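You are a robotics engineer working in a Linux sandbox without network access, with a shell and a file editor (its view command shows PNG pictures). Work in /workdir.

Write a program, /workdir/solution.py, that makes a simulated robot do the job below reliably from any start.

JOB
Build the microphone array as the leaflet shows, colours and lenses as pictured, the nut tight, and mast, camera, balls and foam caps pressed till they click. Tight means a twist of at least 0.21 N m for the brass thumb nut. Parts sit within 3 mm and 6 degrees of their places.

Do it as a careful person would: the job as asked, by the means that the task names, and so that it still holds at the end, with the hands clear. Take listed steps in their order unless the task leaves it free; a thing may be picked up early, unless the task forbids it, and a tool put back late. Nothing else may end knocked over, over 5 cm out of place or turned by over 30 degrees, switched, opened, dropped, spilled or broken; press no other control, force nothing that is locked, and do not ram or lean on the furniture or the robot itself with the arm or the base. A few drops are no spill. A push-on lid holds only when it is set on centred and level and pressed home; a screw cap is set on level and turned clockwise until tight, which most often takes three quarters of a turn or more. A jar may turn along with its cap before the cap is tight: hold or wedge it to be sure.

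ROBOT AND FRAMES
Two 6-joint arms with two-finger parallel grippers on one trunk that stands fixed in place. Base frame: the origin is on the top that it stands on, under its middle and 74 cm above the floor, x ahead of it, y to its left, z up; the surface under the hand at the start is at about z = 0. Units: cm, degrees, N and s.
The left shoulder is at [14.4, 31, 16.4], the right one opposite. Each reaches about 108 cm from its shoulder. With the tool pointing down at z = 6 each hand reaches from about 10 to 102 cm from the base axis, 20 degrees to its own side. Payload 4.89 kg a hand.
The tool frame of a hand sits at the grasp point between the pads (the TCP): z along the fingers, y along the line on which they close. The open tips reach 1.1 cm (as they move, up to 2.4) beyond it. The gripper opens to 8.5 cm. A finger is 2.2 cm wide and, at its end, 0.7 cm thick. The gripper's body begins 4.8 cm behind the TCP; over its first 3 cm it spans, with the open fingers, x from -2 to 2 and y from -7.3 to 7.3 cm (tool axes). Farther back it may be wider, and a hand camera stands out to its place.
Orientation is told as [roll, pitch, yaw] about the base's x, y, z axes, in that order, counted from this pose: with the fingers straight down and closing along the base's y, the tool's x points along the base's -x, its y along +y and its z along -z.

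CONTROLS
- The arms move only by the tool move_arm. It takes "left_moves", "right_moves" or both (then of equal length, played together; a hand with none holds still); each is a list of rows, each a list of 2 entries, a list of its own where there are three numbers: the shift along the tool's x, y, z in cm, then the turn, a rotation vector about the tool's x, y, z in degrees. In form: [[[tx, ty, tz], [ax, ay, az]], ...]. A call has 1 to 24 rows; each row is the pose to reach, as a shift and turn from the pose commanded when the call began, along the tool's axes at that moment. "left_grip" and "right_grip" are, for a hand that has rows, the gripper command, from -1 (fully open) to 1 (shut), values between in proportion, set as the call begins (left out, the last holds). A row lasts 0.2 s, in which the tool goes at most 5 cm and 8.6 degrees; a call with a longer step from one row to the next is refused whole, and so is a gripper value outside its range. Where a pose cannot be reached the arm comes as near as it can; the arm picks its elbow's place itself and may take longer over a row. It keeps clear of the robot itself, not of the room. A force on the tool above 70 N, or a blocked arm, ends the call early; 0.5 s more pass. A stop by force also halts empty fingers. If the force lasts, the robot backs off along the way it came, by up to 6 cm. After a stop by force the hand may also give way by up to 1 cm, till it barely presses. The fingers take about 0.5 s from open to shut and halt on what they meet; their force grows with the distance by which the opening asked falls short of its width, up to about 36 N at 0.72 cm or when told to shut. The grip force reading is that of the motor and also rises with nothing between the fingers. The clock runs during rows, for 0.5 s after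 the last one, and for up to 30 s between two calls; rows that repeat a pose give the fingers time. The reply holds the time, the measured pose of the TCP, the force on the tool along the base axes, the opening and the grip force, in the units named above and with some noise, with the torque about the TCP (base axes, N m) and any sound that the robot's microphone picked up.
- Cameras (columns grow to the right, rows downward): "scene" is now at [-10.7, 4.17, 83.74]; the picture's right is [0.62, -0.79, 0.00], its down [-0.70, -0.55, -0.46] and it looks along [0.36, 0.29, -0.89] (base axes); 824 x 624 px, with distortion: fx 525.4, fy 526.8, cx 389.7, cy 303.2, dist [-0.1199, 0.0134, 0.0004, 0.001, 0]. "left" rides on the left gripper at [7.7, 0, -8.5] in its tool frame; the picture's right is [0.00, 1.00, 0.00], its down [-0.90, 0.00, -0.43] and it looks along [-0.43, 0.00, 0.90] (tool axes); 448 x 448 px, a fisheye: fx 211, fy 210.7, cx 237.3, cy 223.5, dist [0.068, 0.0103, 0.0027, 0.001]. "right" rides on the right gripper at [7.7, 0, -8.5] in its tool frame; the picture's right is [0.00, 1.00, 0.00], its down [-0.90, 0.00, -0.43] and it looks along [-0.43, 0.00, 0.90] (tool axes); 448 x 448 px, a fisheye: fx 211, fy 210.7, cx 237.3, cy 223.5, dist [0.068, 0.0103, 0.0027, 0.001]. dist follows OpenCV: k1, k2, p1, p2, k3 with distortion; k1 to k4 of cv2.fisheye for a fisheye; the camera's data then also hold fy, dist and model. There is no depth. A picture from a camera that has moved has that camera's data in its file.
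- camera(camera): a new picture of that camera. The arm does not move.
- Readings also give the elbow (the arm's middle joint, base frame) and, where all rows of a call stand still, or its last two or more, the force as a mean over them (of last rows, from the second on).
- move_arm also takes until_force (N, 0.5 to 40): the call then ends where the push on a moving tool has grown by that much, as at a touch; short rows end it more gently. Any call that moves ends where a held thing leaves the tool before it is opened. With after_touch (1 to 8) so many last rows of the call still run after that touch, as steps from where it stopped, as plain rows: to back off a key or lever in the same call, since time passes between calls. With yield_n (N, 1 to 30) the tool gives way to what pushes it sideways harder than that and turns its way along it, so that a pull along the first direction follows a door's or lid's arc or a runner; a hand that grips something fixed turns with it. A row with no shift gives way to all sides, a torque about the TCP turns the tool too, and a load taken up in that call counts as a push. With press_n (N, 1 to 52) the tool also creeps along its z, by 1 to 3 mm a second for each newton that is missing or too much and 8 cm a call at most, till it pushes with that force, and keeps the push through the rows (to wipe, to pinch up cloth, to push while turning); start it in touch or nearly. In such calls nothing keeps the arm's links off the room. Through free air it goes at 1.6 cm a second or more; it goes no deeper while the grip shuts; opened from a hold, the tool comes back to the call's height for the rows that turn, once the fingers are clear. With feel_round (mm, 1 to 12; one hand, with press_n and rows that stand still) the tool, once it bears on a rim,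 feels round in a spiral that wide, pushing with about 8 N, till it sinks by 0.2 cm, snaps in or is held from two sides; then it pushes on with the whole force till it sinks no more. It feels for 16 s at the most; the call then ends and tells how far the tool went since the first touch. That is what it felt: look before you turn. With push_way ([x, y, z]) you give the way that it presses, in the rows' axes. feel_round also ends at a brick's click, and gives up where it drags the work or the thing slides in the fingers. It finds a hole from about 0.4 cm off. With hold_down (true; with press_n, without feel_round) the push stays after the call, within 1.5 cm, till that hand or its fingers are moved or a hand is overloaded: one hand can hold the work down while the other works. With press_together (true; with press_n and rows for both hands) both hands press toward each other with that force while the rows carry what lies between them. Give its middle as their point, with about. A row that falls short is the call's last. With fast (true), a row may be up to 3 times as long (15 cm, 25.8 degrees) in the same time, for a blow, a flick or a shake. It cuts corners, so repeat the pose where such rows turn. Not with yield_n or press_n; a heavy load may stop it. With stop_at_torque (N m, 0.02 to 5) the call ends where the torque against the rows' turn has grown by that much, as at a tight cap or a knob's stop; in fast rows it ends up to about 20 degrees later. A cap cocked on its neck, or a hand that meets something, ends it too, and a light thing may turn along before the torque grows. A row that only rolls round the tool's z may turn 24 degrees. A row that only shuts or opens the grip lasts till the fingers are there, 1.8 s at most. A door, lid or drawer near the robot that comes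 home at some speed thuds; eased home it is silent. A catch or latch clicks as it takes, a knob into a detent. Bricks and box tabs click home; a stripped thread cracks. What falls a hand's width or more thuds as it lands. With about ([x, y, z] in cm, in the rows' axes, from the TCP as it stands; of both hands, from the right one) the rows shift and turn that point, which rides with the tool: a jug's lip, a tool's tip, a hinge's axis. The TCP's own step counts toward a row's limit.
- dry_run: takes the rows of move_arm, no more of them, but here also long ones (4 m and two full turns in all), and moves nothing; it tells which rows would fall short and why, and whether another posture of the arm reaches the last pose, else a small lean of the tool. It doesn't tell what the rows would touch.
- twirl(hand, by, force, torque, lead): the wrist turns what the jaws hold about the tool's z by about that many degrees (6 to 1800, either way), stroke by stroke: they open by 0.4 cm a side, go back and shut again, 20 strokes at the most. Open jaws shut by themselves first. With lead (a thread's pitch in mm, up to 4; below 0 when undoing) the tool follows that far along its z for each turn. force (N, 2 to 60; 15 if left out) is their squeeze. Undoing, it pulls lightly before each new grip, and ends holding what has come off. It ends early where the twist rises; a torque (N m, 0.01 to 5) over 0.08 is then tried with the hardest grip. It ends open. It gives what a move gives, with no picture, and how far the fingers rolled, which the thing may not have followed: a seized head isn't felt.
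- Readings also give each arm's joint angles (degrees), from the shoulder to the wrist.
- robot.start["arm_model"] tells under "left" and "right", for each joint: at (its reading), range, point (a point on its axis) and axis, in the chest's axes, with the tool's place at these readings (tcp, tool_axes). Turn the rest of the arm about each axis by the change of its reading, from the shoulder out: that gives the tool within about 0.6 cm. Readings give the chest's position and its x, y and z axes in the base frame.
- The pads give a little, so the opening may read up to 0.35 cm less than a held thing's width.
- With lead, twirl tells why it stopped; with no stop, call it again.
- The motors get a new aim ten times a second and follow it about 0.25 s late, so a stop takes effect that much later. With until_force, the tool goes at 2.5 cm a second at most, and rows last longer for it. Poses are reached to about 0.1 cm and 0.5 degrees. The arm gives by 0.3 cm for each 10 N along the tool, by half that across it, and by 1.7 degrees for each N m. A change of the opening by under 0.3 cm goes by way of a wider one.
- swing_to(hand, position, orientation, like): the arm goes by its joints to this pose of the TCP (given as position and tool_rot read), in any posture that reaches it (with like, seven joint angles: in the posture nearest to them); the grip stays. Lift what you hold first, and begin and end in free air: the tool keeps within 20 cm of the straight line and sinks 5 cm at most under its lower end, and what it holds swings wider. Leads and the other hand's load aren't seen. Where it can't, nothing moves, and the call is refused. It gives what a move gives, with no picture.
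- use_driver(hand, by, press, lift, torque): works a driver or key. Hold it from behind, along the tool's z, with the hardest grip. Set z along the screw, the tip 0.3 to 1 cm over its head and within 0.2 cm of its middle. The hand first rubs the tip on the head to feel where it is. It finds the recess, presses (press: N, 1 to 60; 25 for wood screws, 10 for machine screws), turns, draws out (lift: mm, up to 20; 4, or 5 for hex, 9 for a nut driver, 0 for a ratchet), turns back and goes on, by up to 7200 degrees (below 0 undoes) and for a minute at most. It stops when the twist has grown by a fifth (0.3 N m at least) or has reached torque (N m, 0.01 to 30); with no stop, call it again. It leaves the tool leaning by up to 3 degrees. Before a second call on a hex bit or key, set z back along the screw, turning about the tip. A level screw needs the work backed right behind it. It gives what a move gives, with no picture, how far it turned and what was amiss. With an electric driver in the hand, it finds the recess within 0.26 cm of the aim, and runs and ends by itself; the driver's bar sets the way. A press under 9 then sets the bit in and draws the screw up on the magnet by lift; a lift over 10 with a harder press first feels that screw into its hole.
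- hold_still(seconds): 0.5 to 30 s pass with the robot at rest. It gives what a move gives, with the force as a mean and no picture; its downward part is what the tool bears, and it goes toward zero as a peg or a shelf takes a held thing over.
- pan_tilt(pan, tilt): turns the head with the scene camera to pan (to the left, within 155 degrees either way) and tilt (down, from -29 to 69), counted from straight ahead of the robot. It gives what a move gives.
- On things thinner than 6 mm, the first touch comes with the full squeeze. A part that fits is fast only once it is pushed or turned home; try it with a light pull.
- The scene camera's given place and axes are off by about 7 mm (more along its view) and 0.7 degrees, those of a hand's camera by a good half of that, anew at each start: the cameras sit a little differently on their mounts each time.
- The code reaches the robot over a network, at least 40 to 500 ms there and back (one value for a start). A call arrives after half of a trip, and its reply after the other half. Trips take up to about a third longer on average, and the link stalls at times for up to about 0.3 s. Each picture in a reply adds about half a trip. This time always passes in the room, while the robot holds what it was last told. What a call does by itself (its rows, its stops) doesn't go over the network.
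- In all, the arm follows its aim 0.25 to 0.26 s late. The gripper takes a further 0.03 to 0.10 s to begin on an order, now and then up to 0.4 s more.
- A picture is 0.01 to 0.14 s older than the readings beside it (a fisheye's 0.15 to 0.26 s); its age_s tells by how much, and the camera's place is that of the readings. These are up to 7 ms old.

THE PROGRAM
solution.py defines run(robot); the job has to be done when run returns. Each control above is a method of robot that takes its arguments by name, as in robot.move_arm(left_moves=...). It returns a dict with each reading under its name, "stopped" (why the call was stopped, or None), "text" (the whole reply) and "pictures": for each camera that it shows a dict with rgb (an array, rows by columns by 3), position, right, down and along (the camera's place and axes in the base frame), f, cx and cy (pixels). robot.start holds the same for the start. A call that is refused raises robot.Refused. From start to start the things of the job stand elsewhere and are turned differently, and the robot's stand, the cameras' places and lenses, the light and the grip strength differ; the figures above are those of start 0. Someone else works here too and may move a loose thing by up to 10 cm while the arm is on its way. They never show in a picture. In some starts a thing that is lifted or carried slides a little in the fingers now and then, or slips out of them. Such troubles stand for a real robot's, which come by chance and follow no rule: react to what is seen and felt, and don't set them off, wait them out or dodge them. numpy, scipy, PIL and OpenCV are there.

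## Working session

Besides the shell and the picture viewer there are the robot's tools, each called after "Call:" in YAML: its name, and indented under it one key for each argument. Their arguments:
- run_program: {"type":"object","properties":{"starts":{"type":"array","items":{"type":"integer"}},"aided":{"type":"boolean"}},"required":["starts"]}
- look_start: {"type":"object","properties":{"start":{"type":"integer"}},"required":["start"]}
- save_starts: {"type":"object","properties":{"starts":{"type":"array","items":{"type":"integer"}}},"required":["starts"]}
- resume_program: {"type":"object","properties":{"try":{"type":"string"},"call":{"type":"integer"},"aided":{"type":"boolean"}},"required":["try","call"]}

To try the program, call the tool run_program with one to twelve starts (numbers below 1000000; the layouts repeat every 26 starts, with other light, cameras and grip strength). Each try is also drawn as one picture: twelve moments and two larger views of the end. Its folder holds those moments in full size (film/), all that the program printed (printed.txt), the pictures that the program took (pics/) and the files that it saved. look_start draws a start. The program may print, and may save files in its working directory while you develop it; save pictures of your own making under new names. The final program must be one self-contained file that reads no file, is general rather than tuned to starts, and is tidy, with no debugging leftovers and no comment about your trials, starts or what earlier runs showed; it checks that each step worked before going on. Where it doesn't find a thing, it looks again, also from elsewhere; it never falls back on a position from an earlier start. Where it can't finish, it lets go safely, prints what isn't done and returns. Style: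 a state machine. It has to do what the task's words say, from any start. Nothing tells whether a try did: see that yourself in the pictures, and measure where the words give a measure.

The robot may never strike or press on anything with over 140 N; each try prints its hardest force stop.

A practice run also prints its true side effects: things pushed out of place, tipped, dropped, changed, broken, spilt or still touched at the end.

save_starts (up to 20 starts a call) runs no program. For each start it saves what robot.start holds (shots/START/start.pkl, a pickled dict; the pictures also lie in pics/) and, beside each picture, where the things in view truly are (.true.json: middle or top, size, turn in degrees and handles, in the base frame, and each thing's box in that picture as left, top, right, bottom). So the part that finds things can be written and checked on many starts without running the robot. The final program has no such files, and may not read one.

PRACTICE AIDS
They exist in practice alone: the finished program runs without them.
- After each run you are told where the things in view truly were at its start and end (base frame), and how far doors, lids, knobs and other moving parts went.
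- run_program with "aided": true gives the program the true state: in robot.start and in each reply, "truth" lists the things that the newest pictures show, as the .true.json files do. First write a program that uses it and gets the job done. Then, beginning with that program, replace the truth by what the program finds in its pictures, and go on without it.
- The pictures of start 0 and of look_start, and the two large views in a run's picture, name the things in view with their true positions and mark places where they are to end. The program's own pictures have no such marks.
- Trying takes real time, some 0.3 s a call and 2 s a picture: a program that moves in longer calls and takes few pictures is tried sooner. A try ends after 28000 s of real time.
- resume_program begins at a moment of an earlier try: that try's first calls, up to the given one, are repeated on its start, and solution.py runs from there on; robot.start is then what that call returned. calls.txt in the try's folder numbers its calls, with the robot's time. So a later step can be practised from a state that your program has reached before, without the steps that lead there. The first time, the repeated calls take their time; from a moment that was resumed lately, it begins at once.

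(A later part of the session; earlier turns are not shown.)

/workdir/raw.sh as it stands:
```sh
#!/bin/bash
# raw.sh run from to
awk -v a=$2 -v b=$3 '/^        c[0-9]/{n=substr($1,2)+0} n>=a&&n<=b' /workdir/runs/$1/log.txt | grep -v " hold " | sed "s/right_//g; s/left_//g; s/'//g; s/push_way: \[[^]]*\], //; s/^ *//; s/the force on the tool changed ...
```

```bash
cd /workdir; cat > lg2.sh <<'E'
#!/bin/bash
# per-step log without the finder's fits
./lg.sh "$1" 4000 ${3:-60} | sed -E 's/(SEARCH|TAKE_STOCK)( (cal [^ ]* *[0-9.]+|\.[0-9]+(\([^)]*\))?))+/\1/g; s/ w[0-9]+ p[0-9]+//; s/Trouble//g; s/the (left|right) arm stopped short: stopped in//' | tail -n +2 | cut -c1-${2:-330}
E
chmod +x lg2.sh; for s in 66 33 62; do echo == $s; ./lg2.sh 038_start$s 420 12; done; ./raw.sh 038_start33 190 215 180 | head -24
```

```text
== 66
#120 [base] right t145.4 |s v26TB[-4.9, 0.3, 0.07]t0 .18(d0.37 r6.7) !!! ('the base is not where it was') RECOVER SEARCH v27TB[-4.9, 0.3, 0.07]t0 v28TB[-4.9, 0.3, 0.07]t0 v29TB[-4.9, 0.3, 0.07]t0 .89 .28(d0.54 r1.6) .34(d0.76 r1.1) .29(d0.09 r4.2) .25(d0.77 r3.7) !!! found base [22.75 40.06  0.  ] y-68.9 t0.0 tb [0.05 0.14 0.07] yaw -69.0 tilt 0
#139 [base] right t180.0 |s .75 |t .54 <left the tool> !!! (' row 8 (right hand): the held thing left the tool; the com RECOVER SEARCH !!! found base [27.18 36.47  0.  ] y-86.6 t0.0 tb [0.12 0.13 0.07] yaw -87.0 tilt 0
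#167 [base] right t221.4 |s .70 |t .51 SET_DOWN .72
#195 [camera] left t272.8 |s .62 |t .83 |a v40TB[-0.0, -0.04, -0.72]t3 .31(d0.58 r0.0) .63 |a v41TB[-0.05, 0.01, -0.01]t3 .69 .50 <feel_round> |r .72
#232 [ball] right t336.2 |s .96 |t .57 |a .55 .66 <feel_round> |r .99
#260 [ball] right t364.9 |s .94 |t .56 <left the tool> !!! (' row 9 (right hand): the held thing left the tool; the com RECOVER SEARCH !!! found ball [33.23 -0.48  0.65] y81.1 t80.0
#289 [ball] right t404.2 |s .58 |t .64 |a .95 .70 |r .86
#311 [ball] right t431.5 lean20 RELAY |s .76 !!! ('things near the ball have moved') RECOVER
#326 [ball] right t442.7 !!! ('there is no way to take the ball') RECOVER
#335 [ball] left t452.7 !!! ('there is no way to take the ball') RECOVER
#346 [ball] right t457.6 !!! ('there is no way to take the ball') RECOVER
== 33
#119 [base] right t169.0 |s .77 |t !!! ('the fingers did not get hold of the base') RECOVER SEARCH !!! found base [24.34 39.47  0.  ] y-99.5 t0.0 tb [ 0.06 -0.07  0.07] yaw -99.0 tilt 0
#143 [base] right t215.9 |s .80 |t .36 SET_DOWN .81
#171 [camera] left t274.5 |s .69 |t .87 |a .80 .58 |a v36TB[0.3, -0.06, 0.15]t1 .77(d0.26 r0.0) .60 |r .83
#203 [ball] right t330.0 |s .96 |t .69 |a .54 .72 |r .92
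#232 [ball] right t365.1 |s .94 |t .85 |a .96 .76 |r .75
#257 [ball] right t401.6 |s .62 |t .70 <left the tool> <thud> !!! (' row 8 (right hand): the held thing left the tool; the com RECOVER SEARCH !!! found ball [39.33 -4.26  0.65] y122.0 t80.0
#287 SEARCH
#301 SEARCH
#358 SEARCH
#415 SEARCH FINISH  right t619.0 c415
== 62
#120 [base] right t179.1 |s .77 |t .45 <left the tool> !!! (' row 7 (right hand): the held thing left the tool; the com RECOVER SEARCH v28TB[4.19, 0.09, 0.07]t0 v29TB[4.19, 0.09, 0.07]t0 v30TB[4.19, 0.09, 0.07]t0 .87 .31(d0.59 r1.7) .24(d0.71 r3.4) .27 .27(d0.53 r1.3) .25(d0.67 r5.1) !!! found base [25.97 39.85  0.  ] y-82.7 t0.0 tb [0.03 0.15 0.07] yaw -83.0 tilt 0
#149 [base] right t238.2 |s .75 |t .43 SET_DOWN .66(d0.31 r0.5)
#175 [camera] left t296.5 |s .67 |t .77 !!! DROP at [39.97 39.98 12.91] <thud> !!! ('dropped on purpose') RECOVER SEARCH !!! found camera [38.48 -0.79  2.37] y-6.8 t90.0
#209 [camera] right t362.9 lean45 RELAY |s .32(d0.38 r5.0) !!! ('the camera is not where it was') RECOVER SEARCH !!! found camera [33.57 13.77  2.37] y-172.1 t90.0
#231 [camera] right t395.1 lean45 RELAY |s .37(d0.46 r8.8) !!! ('the camera is not where it was') RECOVER SEARCH !!! found camera [26.42 21.61  2.37] y-93.6 t90.0
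#251 [camera] right t438.3 lean45 RELAY |s .56(d0.52 r4.8) !!! ('the camera is not where it was') RECOVER SEARCH !!! found camera [43.75 51.52  1.13] y-49.5 t90.0 tb [-1.31 -1.83  0.59] yaw 85.0 tilt 180
#271 SEARCH
#285 SEARCH
#342 SEARCH
#399 SEARCH FINISH  right t674.5 c399
c190 move {moves: 2} t300.9 [41.83, -2.27, 10.65] [0.4, 0.0, 0.1] F [-0.2, -0.9, 0.3] w 4.79 28.2 M [0.03, -0.01, -0.01] 
aim [camera] left t300.9 c190 w294 p16
view 35 tb [ 0.06 -0.03 -0.18] yaw -90.0 tilt 1
fit CAMERA (0,) sup 0.80 n132 change [-0.24 -0.    0.    0.    0.    0.  ]
fit BASE (0, 1, 5) sup 0.58 n443 change [ 0.1  -0.11  0.    0.    0.   -0.52]
insert [camera] left t302.2 c192 w296 p16
c193 move {until_force: 4, moves: 10} t305.6 [42.31, -2.47, 6.53] [0.2, -0.4, -0.4] F [0.0, -0.3, -0.1] w 4.79 28.6 M [-0.04, 0.03, 0.03] [stopped in row 10 : touch
c194 move {moves: 7} t307.7 [42.33, -2.45, 8.54] [0.3, -0.4, -0.4] F [0.2, -0.4, -1.6] w 4.79 28.6 M [-0.01, 0.01, 0.02] 
aim [camera] left t307.7 c194 w302 p16
view 36 tb [ 0.3  -0.06  0.15] yaw -90.0 tilt 1
fit CAMERA (0,) sup 0.77 n145 change [ 0.26 -0.    0.    0.    0.    0.  ]
fit BASE (0, 1, 5) sup 0.60 n364 change [-0.01 -0.03  0.    0.    0.   -0.04]
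insert [camera] left t309.1 c196 w304 p16
c197 move {until_force: 4, moves: 5} t311.3 [41.91, -2.52, 6.97] [0.5, 0.1, -0.9] F [-0.4, -0.7, -0.1] w 4.79 28.7 M [0.0, -0.04, 0.04] 
c198 move {moves: 1} t312.3 [41.87, -2.4, 7.08] [0.3, -0.4, -0.4] F [-0.6, 0.1, -0.3] w 4.79 28.5 M [0.0, 0.02, 0.01] 
c199 move {until_force: 7, moves: 15} t315.5 [41.85, -2.4, 5.64] [0.1, -0.3, -0.5] F [0.8, 0.1, -3.2] w 4.79 29.0 M [-0.08, 0.04, -0.02] [heard: snap, stopped in row 13 : touch
release [camera] left t315.5 c199 w311 p16
c200 move {moves: 1, grip: -0.3600000000000001} t316.7 [41.76, -2.38, 5.75] [0.6, -0.5, -0.5] F [0.2, 0.0, -1.0] w 5.8 0.0 M [0.0, 0.02, -0.01] 
c201 move {moves: 5} t318.5 [41.84, -2.27, 9.37] [0.6, -0.5, -0.5] F [-1.2, -0.3, -0.1] w 5.8 0.1 M [-0.05, 0.01, 0.03] 
view 37 tb [0.11 0.   0.  ] yaw -90.0 tilt 0
fit CAMERA (0, 1) sup 0.83 n196 change [-0.02  0.04  0.    0.    0.    0.  ]
next_step [camera] left t319.8 c203 w316 p16
SNAP 203
choose [ball] left t319.8 c203 w316 p16
```

```bash
cd /workdir && for s in 11 34 59; do echo == $s; ./lg2.sh 038_start$s 400 40 | tail -n +3 | grep -n "!!!\|RELAY\|SEARCH"; done; for s in 42 58 61 70; do echo == $s; ./lg2.sh 038_start$s 420 16 | tail -n +2| head -14; done
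```

```text
== 11
5:#285 [cross] left t451.1 lean10 RELAY |s .88 |t .74 SET_DOWN .89
7:#333 [nut] left t526.1 |s .90 |t .96 !!! DROP at [39.65 45.08  9.52] !!! ('dropped on purpose') RECOVER SEARCH !!! found nut [39.76 44.57  0.  ] y-0.0 t0.0 tb [-0.06  0.03  0.05] yaw -133.0 tilt 0
8:#364 [nut] right t583.6 lean10 RELAY |s .93 |t .91 SET_DOWN v63TB[0.05, 0.29, 0.05]t0 .77
10:#458 [mount] right t829.6 |s v68TB[-0.0, 0.24, -0.0]t0 .99 |t .85 !!! DROP at [35.85 29.19 11.66] !!! ('dropped on purpose') RECOVER SEARCH !!! found mount [39.72 30.47  1.8 ] y-0.0 t180.0 tb [-0.02  0.13 -0.  ] yaw -97.0 tilt 180
12:#517 [mount] right t927.3 |s .29(d0.69 r0.0) !!! ('the mount is not where it was') RECOVER SEARCH !!! found mount [31.43  0.55  0.  ] y-0.0 t0.0 tb [ 0.07  0.15 -0.  ] yaw -114.0 tilt 0
15:#588 SEARCH
16:#645 SEARCH
17:#702 SEARCH
18:#759 SEARCH
19:#816 SEARCH FINISH  right t1349.2 c816
== 34
2:#208 [ball] right t317.3 |s .96 |t .66 |a .70(d0.32 r0.0) .66 |a .43 .68 <feel_round> !!! ('the ball stopped -1.25 cm over its seat') RECOVER SET_DOWN .87(d0.55 r0.0)
6:#325 [cross] left t487.4 lean10 RELAY |s .84 |t .52 SET_DOWN .85
8:#372 [nut] left t555.8 |s .93 |t .90 !!! DROP at [30.43 65.72  7.14] !!! ('dropped on purpose') RECOVER SEARCH !!! found nut [33.84 61.25  0.  ] y-0.0 t0.0 tb [0.06 0.05 0.05] yaw -108.0 tilt 0
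10:#434 [mount] right t803.6 |s .93 |t .57 !!! DROP at [32.77 18.19 13.27] <thud> !!! ('dropped on purpose') RECOVER SEARCH !!! found mount [30.14 33.72  1.5 ] y52.1 t90.0 tb [-0.19 -0.03  0.  ] yaw 143.0 tilt 90
14:#548 [mount] left t968.4 lean45 RELAY |s v87TB[-0.19, -0.03, 0.0]t90 .70(d0.28 r0.0) |t v88TB[-0.01, 0.07, 0.0]t90 .56 SET_DOWN .64(d0.27 r0.0)
16:#603 [red microphone] right t1048.4 |s .75 |t .62 !!! DROP at [35.98 13.38 17.91] <thud> !!! ('dropped on purpose') RECOVER SEARCH v96TB[0.4, -1.23, 2.8]t0 v97TB[0.4, -1.23, 2.8]t0 v98TB[0.4, -1.23, 2.8]t0 .44(d0.56 r11.3) .54(d0.72 r13.1) .61(d0.61 r10.3) .46(d0.79 r14.1) .45(d0.54 r12.1) .49(d0.58 r12.9) .34(d0.54 r3.2) .44(d0.59 r13.5) .60(d0.75 r10.3) .43(d0.28 r13.5) .47(d0.61 r6.5) .37(d0.86
17:#634 SEARCH v99TB[0.4, -1.23, 2.8]t0 v100TB[0.4, -1.23, 2.8]t0 v101TB[0.4, -1.23, 2.8]t0
18:#648 SEARCH v102TB[0.4, -1.23, 2.8]t0 v103TB[0.4, -1.23, 2.8]t0 v104TB[0.4, -1.23, 2.8]t0 v105TB[0.4, -1.23, 2.8]t0 v106TB[0.4, -1.23, 2.8]t0 v107TB[0.4, -1.23, 2.8]t0 v108TB[0.4, -1.23, 2.8]t0 v109TB[0.4, -1.23, 2.8]t0 v110TB[0.4, -1.23, 2.8]t0 v111TB[0.4, -1.23, 2.8]t0 v112TB[0.4, -1.23, 2.8]t0 v113TB[0.4, -1.23, 2.8]t0 v114TB[0.4, -1.23, 2.8]t0 .50(d0.81 r0.5) .52(d0.69 r2.0) .41(d0.11 r8.7) .3
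19:#705 SEARCH v115TB[0.4, -1.23, 2.8]t0 v116TB[0.4, -1.23, 2.8]t0 v117TB[0.4, -1.23, 2.8]t0 v118TB[0.4, -1.23, 2.8]t0 v119TB[0.4, -1.23, 2.8]t0 v120TB[0.4, -1.23, 2.8]t0 v121TB[0.4, -1.23, 2.8]t0 v122TB[0.4, -1.23, 2.8]t0 v123TB[0.4, -1.23, 2.8]t0 v124TB[0.4, -1.23, 2.8]t0 v125TB[0.4, -1.23, 2.8]t0 v126TB[0.4, -1.23, 2.8]t0 v127TB[0.4, -1.23, 2.8]t0
20:#762 SEARCH FINISH  right t1263.4 c762
== 59
5:#291 [cross] left t461.2 lean10 RELAY |s .87 |t .62 SET_DOWN .89
7:#336 [nut] left t531.8 |s .92 |t .62 !!! DROP at [26.88 64.65  6.87] !!! ('dropped on purpose') RECOVER SEARCH !!! found nut [26.99 63.59  0.  ] y-0.0 t0.0 tb [0.01 0.11 0.05] yaw -121.0 tilt 0
8:#369 [nut] left t579.1 |s .27(d0.34 r0.0) !!! ('the nut is not where it was') RECOVER SEARCH !!! found nut [30.13 70.03  0.  ] y-0.0 t0.0 tb [0.07 0.17 0.05] yaw -122.0 tilt 0
10:#417 [mount] right t824.7 |s .87 |t .68 !!! DROP at [24.88 10.77 11.88] !!! ('dropped on purpose') RECOVER SEARCH !!! found mount [27.83 14.3   1.5 ] y-72.7 t90.0 tb [0.1  0.06 0.  ] yaw 17.0 tilt 90
14:#534 SEARCH
15:#591 SEARCH
16:#648 SEARCH
17:#705 SEARCH
18:#762 SEARCH FINISH  right t1315.5 c762
== 42
#148 [camera] left t215.4 |s .71 |t .76 !!! DROP at [33.55 64.1  13.29] <thud> !!! ('dropped on purpose') RECOVER SEARCH !!! found camera [33.62 63.66  0.  ] y112.2 t0.0 tb [0.16 0.23 0.4 ] yaw -64.0 tilt 20
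#182 [camera] left t257.1 |s v34TB[0.16, 0.23, 0.4]t20 .53(d0.36 r6.2) |t !!! ('the fingers did not get hold of the camera') RECOVER SEARCH v35TB[-0.26, 0.17, 0.5]t21 v36TB[-0.26, 0.17, 0.5]t21 v37TB[-0.26, 0.17, 0.5]t21 .84(d0.18 r9.2) .38(d0.78 r16.9) .38(d0.83 r15.0) .40(d0.90 r11.8) .43(d0.71 r11.0) .38(d0.69 r1.5) .53(d0.87 r12.5) .49(d0.52 r3.1) .43(d0.47 r2.1) .47(d0.77 r0.3) .42(d0.84 r12.2) .35(d0.84 r14.7) 
#206 [camera] left t299.5 |s v38TB[-0.03, 0.15, 0.5]t21 .60(d0.21 r10.7) |t !!! ('the fingers did not get hold of the camera') RECOVER SEARCH v39TB[-0.23, 0.16, 0.5]t22 v40TB[-0.23, 0.16, 0.5]t22 v41TB[-0.23, 0.16, 0.5]t22 .80(d0.27 r9.9) .46(d0.81 r11.0) .43(d0.65 r16.8) .55(d0.62 r7.7) .32(d0.76 r16.8) .43(d0.66 r5.8) .54(d0.50 r11.8) .53(d1.09 r18.0) .42(d0.58 r2.5) .43(d0.81 r9.0) .43(d0.83 r1.5) .40(d1.15 r18.4)
#230 [camera] left t342.1 |s v42TB[-0.01, 0.12, 0.5]t22 .59(d0.26 r10.2) |t !!! ('the fingers did not get hold of the camera') RECOVER SEARCH v43TB[-0.27, 0.18, 0.5]t22 v44TB[-0.27, 0.18, 0.5]t22 v45TB[-0.27, 0.18, 0.5]t22 .84(d0.19 r9.9) .36(d0.72 r1.4) .46(d0.72 r7.5) .37(d0.61 r12.0) .40(d0.61 r13.7) .42(d0.64 r6.9) .41(d0.65 r2.7) .50(d0.63 r11.8) .48(d0.81 r11.0) .39(d0.60 r6.2) .46(d0.79 r1.4) .43(d0.83 r1.6) .
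#255 [camera] left t384.4 |s v46TB[0.0, 0.17, 0.5]t22 .62(d0.21 r10.4) |t !!! ('the fingers did not get hold of the camera') RECOVER SEARCH v47TB[-0.21, 0.14, 0.5]t22 v48TB[-0.21, 0.14, 0.5]t22 v49TB[-0.21, 0.14, 0.5]t22 .80(d0.18 r9.2) .37(d1.32 r1.9) .45(d0.79 r5.3) .39(d0.75 r13.9) .39(d0.61 r17.6) .39(d0.69 r7.6) .44(d0.96 r6.6) .52(d0.73 r11.8) .51(d1.06 r10.5) .42(d0.75 r12.8) .43(d0.85 r10.4) .46(d0.75 r3.1) .
#279 [camera] left t426.6 |s v50TB[-0.02, 0.16, 0.5]t22 .59(d0.22 r10.7) |t !!! ('the fingers did not get hold of the camera') RECOVER SEARCH v51TB[-0.22, -0.03, 0.5]t22 v52TB[-0.22, -0.03, 0.5]t22 v53TB[-0.22, -0.03, 0.5]t22 .79(d0.25 r9.9) .38(d0.87 r4.0) .36(d0.61 r8.3) .34(d0.60 r18.9) .40(d0.67 r0.6) .40(d0.72 r0.7) .52(d0.79 r11.8) .40(d0.72 r5.6) .41(d0.49 r5.2) .42(d0.88 r5.2) .47(d0.77 r1.4) .31(d0.61 r19.2)
#303 [camera] left t469.0 |s v54TB[-0.02, 0.09, 0.5]t22 .62(d0.21 r10.3) |t !!! ('the fingers did not get hold of the camera') RECOVER SEARCH v55TB[-0.23, 0.15, 0.5]t22 v56TB[-0.23, 0.15, 0.5]t22 v57TB[-0.23, 0.15, 0.5]t22 .84(d0.14 r11.8) .45(d1.01 r6.1) .39(d0.82 r13.0) .39(d0.78 r19.4) .43(d0.58 r5.1) .47(d0.83 r5.8) .55(d0.80 r11.1) .49(d0.52 r2.9) .41(d0.57 r4.6) .49(d0.76 r1.9) .45(d0.80 r13.6) .38(d0.73 r8.8) 
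#328 [camera] left t511.4 |s v58TB[-0.02, 0.16, 0.5]t22 .62(d0.18 r10.4) |t !!! ('the fingers did not get hold of the camera') RECOVER SEARCH v59TB[-0.2, 0.23, 0.5]t23 v60TB[-0.2, 0.23, 0.5]t23 v61TB[-0.2, 0.23, 0.5]t23 .79(d0.15 r11.6) .34(d0.71 r0.1) .44(d0.91 r12.1) .39(d0.53 r13.6) .48(d0.53 r14.7) .48(d0.60 r4.5) .41(d0.73 r3.0) .49(d0.45 r10.8) .51(d1.20 r11.8) .36(d0.59 r7.7) .42(d1.10 r15.5) .41(d0.71 r8.2) .
#352 [camera] left t554.0 |s v62TB[-0.01, 0.19, 0.5]t23 .62(d0.23 r10.2) |t !!! ('the fingers did not get hold of the camera') RECOVER SEARCH v63TB[-0.23, 0.23, 0.5]t25 v64TB[-0.23, 0.23, 0.5]t25 v65TB[-0.23, 0.23, 0.5]t25 .78(d0.31 r11.1) .55(d1.06 r6.1) .41(d0.64 r14.9) .39(d0.42 r3.3) .43(d0.85 r8.6) .45(d0.69 r11.4) .42(d0.54 r9.1) .42(d0.54 r7.9) .42(d0.79 r2.6) .50(d0.53 r10.1) .38(d0.61 r0.5) .43(d0.63 r12.1) 
#376 [camera] left t596.1 |s v66TB[-0.01, 0.18, 0.5]t25 .56(d0.23 r11.8) |t !!! ('the fingers did not get hold of the camera') FINISH  left t618.8 c386 w664 p96
== 58
#147 [camera] left t205.9 |s .60 |t .78 !!! DROP at [40.08 60.2  13.21] <thud> !!! ('dropped on purpose') RECOVER SEARCH !!! found camera [39.41 58.74  0.  ] y-96.6 t0.0 tb [0.31 0.25 0.  ] yaw -97.0 tilt 0
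#180 [camera] left t245.1 |s v34TB[0.31, 0.25, 0.0]t0 .82(d0.31 r0.8) |t .89 |a .79 .56 |r .92
#209 [ball] right t300.2 |s .92 |t .62 !!! DROP at [31.3   2.14  8.52] !!! ('dropped on purpose') RECOVER SEARCH !!! found ball [ 18.59 -15.36   0.65] y76.9 t80.0
#244 [ball] right t338.2 |s .60 |t .71 |a .60 .61 |r .77
#270 [ball] right t370.6 lean10 |s .94 !!! ('things near the ball have moved') RECOVER
#276 [ball] right t381.4 lean10 |s .91 |t .65 |a .84 .53 <feel_round> |r .85
#303 SEARCH !!! found ball [37.09  1.1   0.65] y-134.5 t80.0
#361 [ball] right t492.1 lean30 RELAY |s .37(d0.74 r0.9) !!! ('the ball is not where it was') RECOVER SEARCH !!! found ball [36.48  8.79  0.65] y-1.3 t80.0
#384 SEARCH
#397 SEARCH
#455 SEARCH
#512 SEARCH FINISH  right t664.8 c512
== 61
#148 [camera] left t229.8 |s .70 |t .77 !!! DROP at [37.13 55.15 13.21] <thud> !!! ('dropped on purpose') RECOVER SEARCH !!! found camera [37.25 54.73  0.  ] y-86.9 t0.0 tb [-0.13  0.17  0.  ] yaw -85.0 tilt 0
#183 [camera] left t276.8 |s .66(d0.25 r1.9) |t .85 |a .77 .50 <feel_round> |r .80
#210 [ball] right t335.5 |s .93 |t .75 !!! DROP at [27.64 -1.21  5.39] !!! ('dropped on purpose') RECOVER SEARCH !!! found ball [27.53 -1.02  0.65] y10.0 t80.0
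#244 [ball] right t379.1 |s v43TB[-0.21, 0.06, -0.05]t0 .69 |t .74 |a .62 .67 |a .67 .59 <feel_round> !!! ('the ball stopped -0.11 cm over its seat') RECOVER SET_DOWN .74
#284 [ball] right t441.5 |s .74 |t .85 |a .61 .61 <feel_round> |r .92
#309 [ball] right t475.3 |s .50 |t .90 |a .66 .62 <feel_round> |r .64
#335 [ball] right t509.9 lean45 RELAY |s .82 |t .44 SET_DOWN .98
#356 [ball] right t540.4 |s .54 |t .93 |a .96 .73 <feel_round> |r .79
#383 [mast] left t581.4 lean10 |s .87(d0.10 r2.8) |t .77 !!! DROP at [30.83 39.82 14.95] !!! ('dropped on purpose') RECOVER SEARCH !!! found mast [25.59 14.72  1.  ] y-88.2 t90.0
#415 SEARCH !!! found mast [30.84 39.44  0.  ] y55.1 t0.0 tb [-0.14  0.06  0.02] yaw 141.0 tilt 0
#430 [mast] right t665.5 |s .81 |t .77 |a .43 .87 <feel_round> |r .81
#460 [cross] left t717.9 lean10 RELAY |s .83 |t .77 SET_DOWN .78
#480 [cross] left t745.9 |s .73 |t .72 !!! DROP at [28.09 60.35 20.92] <thud> !!! ('dropped on purpose') RECOVER SEARCH !!! found cross [28.25 60.31  0.  ] y-8.7 t0.0 tb [-0.05 -0.01 -0.  ] yaw -8.0 tilt 0
#511 [cross] left t787.4 RELAY |s .73 !!! ('things near the cross have moved') RECOVER
== 70
#139 [base] right t183.4 |s .88 |t v31TB[-0.07, -0.23, 0.07]t0 .57 SET_DOWN .77
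#165 [camera] left t234.3 |s .63 |t .72 !!! DROP at [35.18 59.33  6.85] !!! ('dropped on purpose') RECOVER SEARCH !!! found camera [35.38 59.96  2.37] y95.1 t90.0 tb [-0.15  0.04  0.03] yaw -80.0 tilt 90
#198 [camera] left t276.0 lean45 RELAY |s v38TB[-0.15, 0.04, 0.03]t90 .67(d0.27 r5.1) !!! ('the camera is not where it was') RECOVER SEARCH v39TB[-0.15, 0.04, 0.03]t90 v40TB[-0.15, 0.04, 0.03]t90 v41TB[-0.15, 0.04, 0.03]t90 .58(d0.38 r2.6) .50(d0.42 r10.2) .39(d0.46 r2.6) .37(d0.64 r5.1) .54(d0.56 r16.4) .59(d0.90 r15.1) .50(d0.49 r26.4) .47(d0.72 r12.2) .37(d0.64 r13.4) .31(d0.70 r12.3) .35(d0.37 r0.3) .35(d0.58 r15
#218 [camera] left t314.6 lean45 RELAY |s v42TB[0.25, -0.59, 0.03]t90 .61(d0.29 r3.6) |t v43TB[0.21, -0.71, 0.03]t90 .48 SET_DOWN SEARCH v44TB[-0.06, 0.02, 0.0]t180 v45TB[-0.06, 0.02, 0.0]t180 v46TB[-0.06, 0.02, 0.0]t180 .53(d0.33 r4.3) .52(d1.08 r9.3) .50(d0.54 r1.7) .42(d0.83 r7.1) .37(d0.64 r8.3) .41(d0.72 r19.6) .38(d0.76 r5.6) .41(d0.81 r5.4) .32(d0.94 r5.9) .38(d0.68 r11.5) .47(d0.55 r7.8) .55(d0.66 r12.3) .44(
#251 [camera] left t375.1 lean45 RELAY |s v47TB[0.14, 0.39, 0.59]t180 .49(d0.68 r1.1) !!! ('the camera is not where it was') RECOVER SEARCH v48TB[0.14, 0.39, 0.59]t180 v49TB[0.14, 0.39, 0.59]t180 v50TB[0.14, 0.39, 0.59]t180 .57(d0.32 r3.1) .47(d0.66 r12.9) .51(d0.66 r17.6) .43(d0.73 r7.4) .45(d1.20 r6.5) .38(d0.51 r5.4) .42(d0.43 r8.7) .35(d1.12 r15.1) .31(d0.59 r15.9) .37(d0.79 r14.6) .39(d0.47 r9.8) .55(d0.98 r14.7
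#271 [camera] left t412.7 |s v51TB[-0.21, 0.08, 0.0]t180 .66(d0.32 r2.0) |t v52TB[0.1, 0.28, 0.0]t180 .63 |a v53TB[0.45, -0.03, -0.0]t180 .51(d0.51 r0.0) .53 <feel_round> |a v54TB[-0.02, 0.01, -0.0]t180 .47(d0.55 r0.0) .45 <feel_round> !!! ('the camera stopped 0.89 cm over its seat') RECOVER SET_DOWN .46(d0.34 r0.6)
#311 [camera] right t514.8 |s .46 |t v57TB[-0.4, -0.01, 0.0]t180 .69(d0.29 r0.0) |a v58TB[0.78, 0.03, 0.02]t180 .59 .77 <feel_round> |a v59TB[0.49, 0.04, -0.01]t179 .66(d0.30 r0.0) .68 <feel_round> !!! ('the camera stopped 0.87 cm over its seat') RECOVER SET_DOWN v60TB[0.14, -0.12, 0.0]t180 .41(d0.93 r0.0) !!! ('the camera does not stand where it was put') RECOVER SEARCH v61TB[0.14, -0.12, 0.0]t180 v62TB[0.14, -0.12,
#367 [camera] right t622.7 |s v64TB[0.1, 0.19, 0.0]t180 .48(d0.58 r5.6) |t v65TB[-0.35, 0.21, 0.0]t180 .52(d0.26 r0.0) |a v66TB[0.69, -0.04, 0.03]t180 .22(d0.59 r0.0) .73 <feel_round> |a v67TB[0.72, 0.02, -0.06]t180 .50(d0.34 r0.0) .59 <feel_round> !!! ('the camera stopped -0.04 cm over its seat') RECOVER SET_DOWN v68TB[0.85, -0.47, 0.0]t180 .49(d0.09 r2.7)
#408 [camera] right t718.8 |s v69TB[0.93, -0.52, 0.0]t180 .58(d0.70 r3.4) !!! ('the camera is not where it was') RECOVER SEARCH v70TB[0.93, -0.52, 0.0]t180 v71TB[0.93, -0.52, 0.0]t180 v72TB[0.93, -0.52, 0.0]t180 .75(d0.39 r2.5) .61(d0.60 r10.3) .44(d0.27 r0.8) .48 .40(d0.60 r11.6) .43(d0.54 r10.7) .40(d0.68 r17.6) .42(d0.80 r14.8) .57(d0.83 r9.8) .45(d0.75 r3.2) .64(d0.83 r17.6) .65(d0.79 r12.2) .50(d0.73 r12.2) .57(
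#427 [camera] right t744.1 |s v73TB[-0.32, -0.31, 0.0]t180 .61(d0.46 r1.9) |t v74TB[0.38, -0.24, 0.0]t180 .70 |a v75TB[0.58, -0.01, 0.0]t180 .51 .62 <feel_round> |a v76TB[0.45, 0.01, 0.01]t180 .68 .62 <feel_round> !!! ('the camera stopped 0.91 cm over its seat') RECOVER SET_DOWN v77TB[0.51, 0.01, 0.0]t180 .67
#465 [camera] right t830.9 |s v78TB[0.39, -0.03, 0.0]t180 .64 |t v79TB[0.34, 0.02, 0.0]t180 .63 |a v80TB[0.51, 0.02, 0.0]t180 .56 .62 <feel_round> |a v81TB[0.4, 0.0, 0.04]t180 .68 .66 <feel_round> !!! ('the camera stopped 0.90 cm over its seat') FINISH  right t892.8 c492 w989 p78
```

```bash
cd /workdir && wc -l src/*.py && ls dev runs | head -120
```

```text
   12 src/00_head.py
  471 src/10_vision.py
   74 src/20_calib.py
   35 src/30_shapes.py
   91 src/32_kinds.py
  291 src/35_scene.py
  194 src/40_arm.py
  221 src/45_plan.py
  575 src/50_build.py
 1964 total
dev:
_res.py
arm.py
cal0.py
cal1.py
dbg.py
dbg_old.py
drop.py
e1.py
e10.py
e11.py
e12.py
e13.py
e14.py
e15.py
e16.py
e2.py
e3.py
e4.py
e5.py
e6.py
e7.py
e8.py
e9.py
ed.py
h1.py
hop.py
layouts.py
leaf0.png
leaf1.png
leaf10.png
leaf2.png
leaf3.png
leaf4.png
leaf5.png
leaf6.png
leaf7.png
leaf8.png
leaf9.png
lib.py
m0.npy
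mounts.pkl
probe1.py
scenes.pkl
show.py
sim.py
slides.pkl
snap.py
t1.py
t10.py
t11.py
t12.py
t13.py
t14.py
t15.py
t16.py
t17.py
t18.py
t19.py
t2.py
t20.py
t21.py
t3.py
t30.py
t31.py
t32.py
t33.py
t34.py
t35.py
t4.py
t40.py
t41.py
t42.py
t5.py
t6.py
t7.py
t8.py
t9.py
trial.py
use.py
x0_left.npy
x0_right.npy

runs:
002_start1
004_start0
005_start0
006_start0
007_start0
008_start0
009_start0
010_start0
011_start0
012_start0
013_start0
014_start0
015_start0
016_start0
016_start1
016_start11
016_start8
017_start11
017_start8
018_start11
019_start11
020_start10
020_start12
020_start13
020_start14
020_start2
020_start3
020_start4
020_start5
020_start6
020_start7
020_start9
021_start15
021_start16
021_start17
021_start18
```

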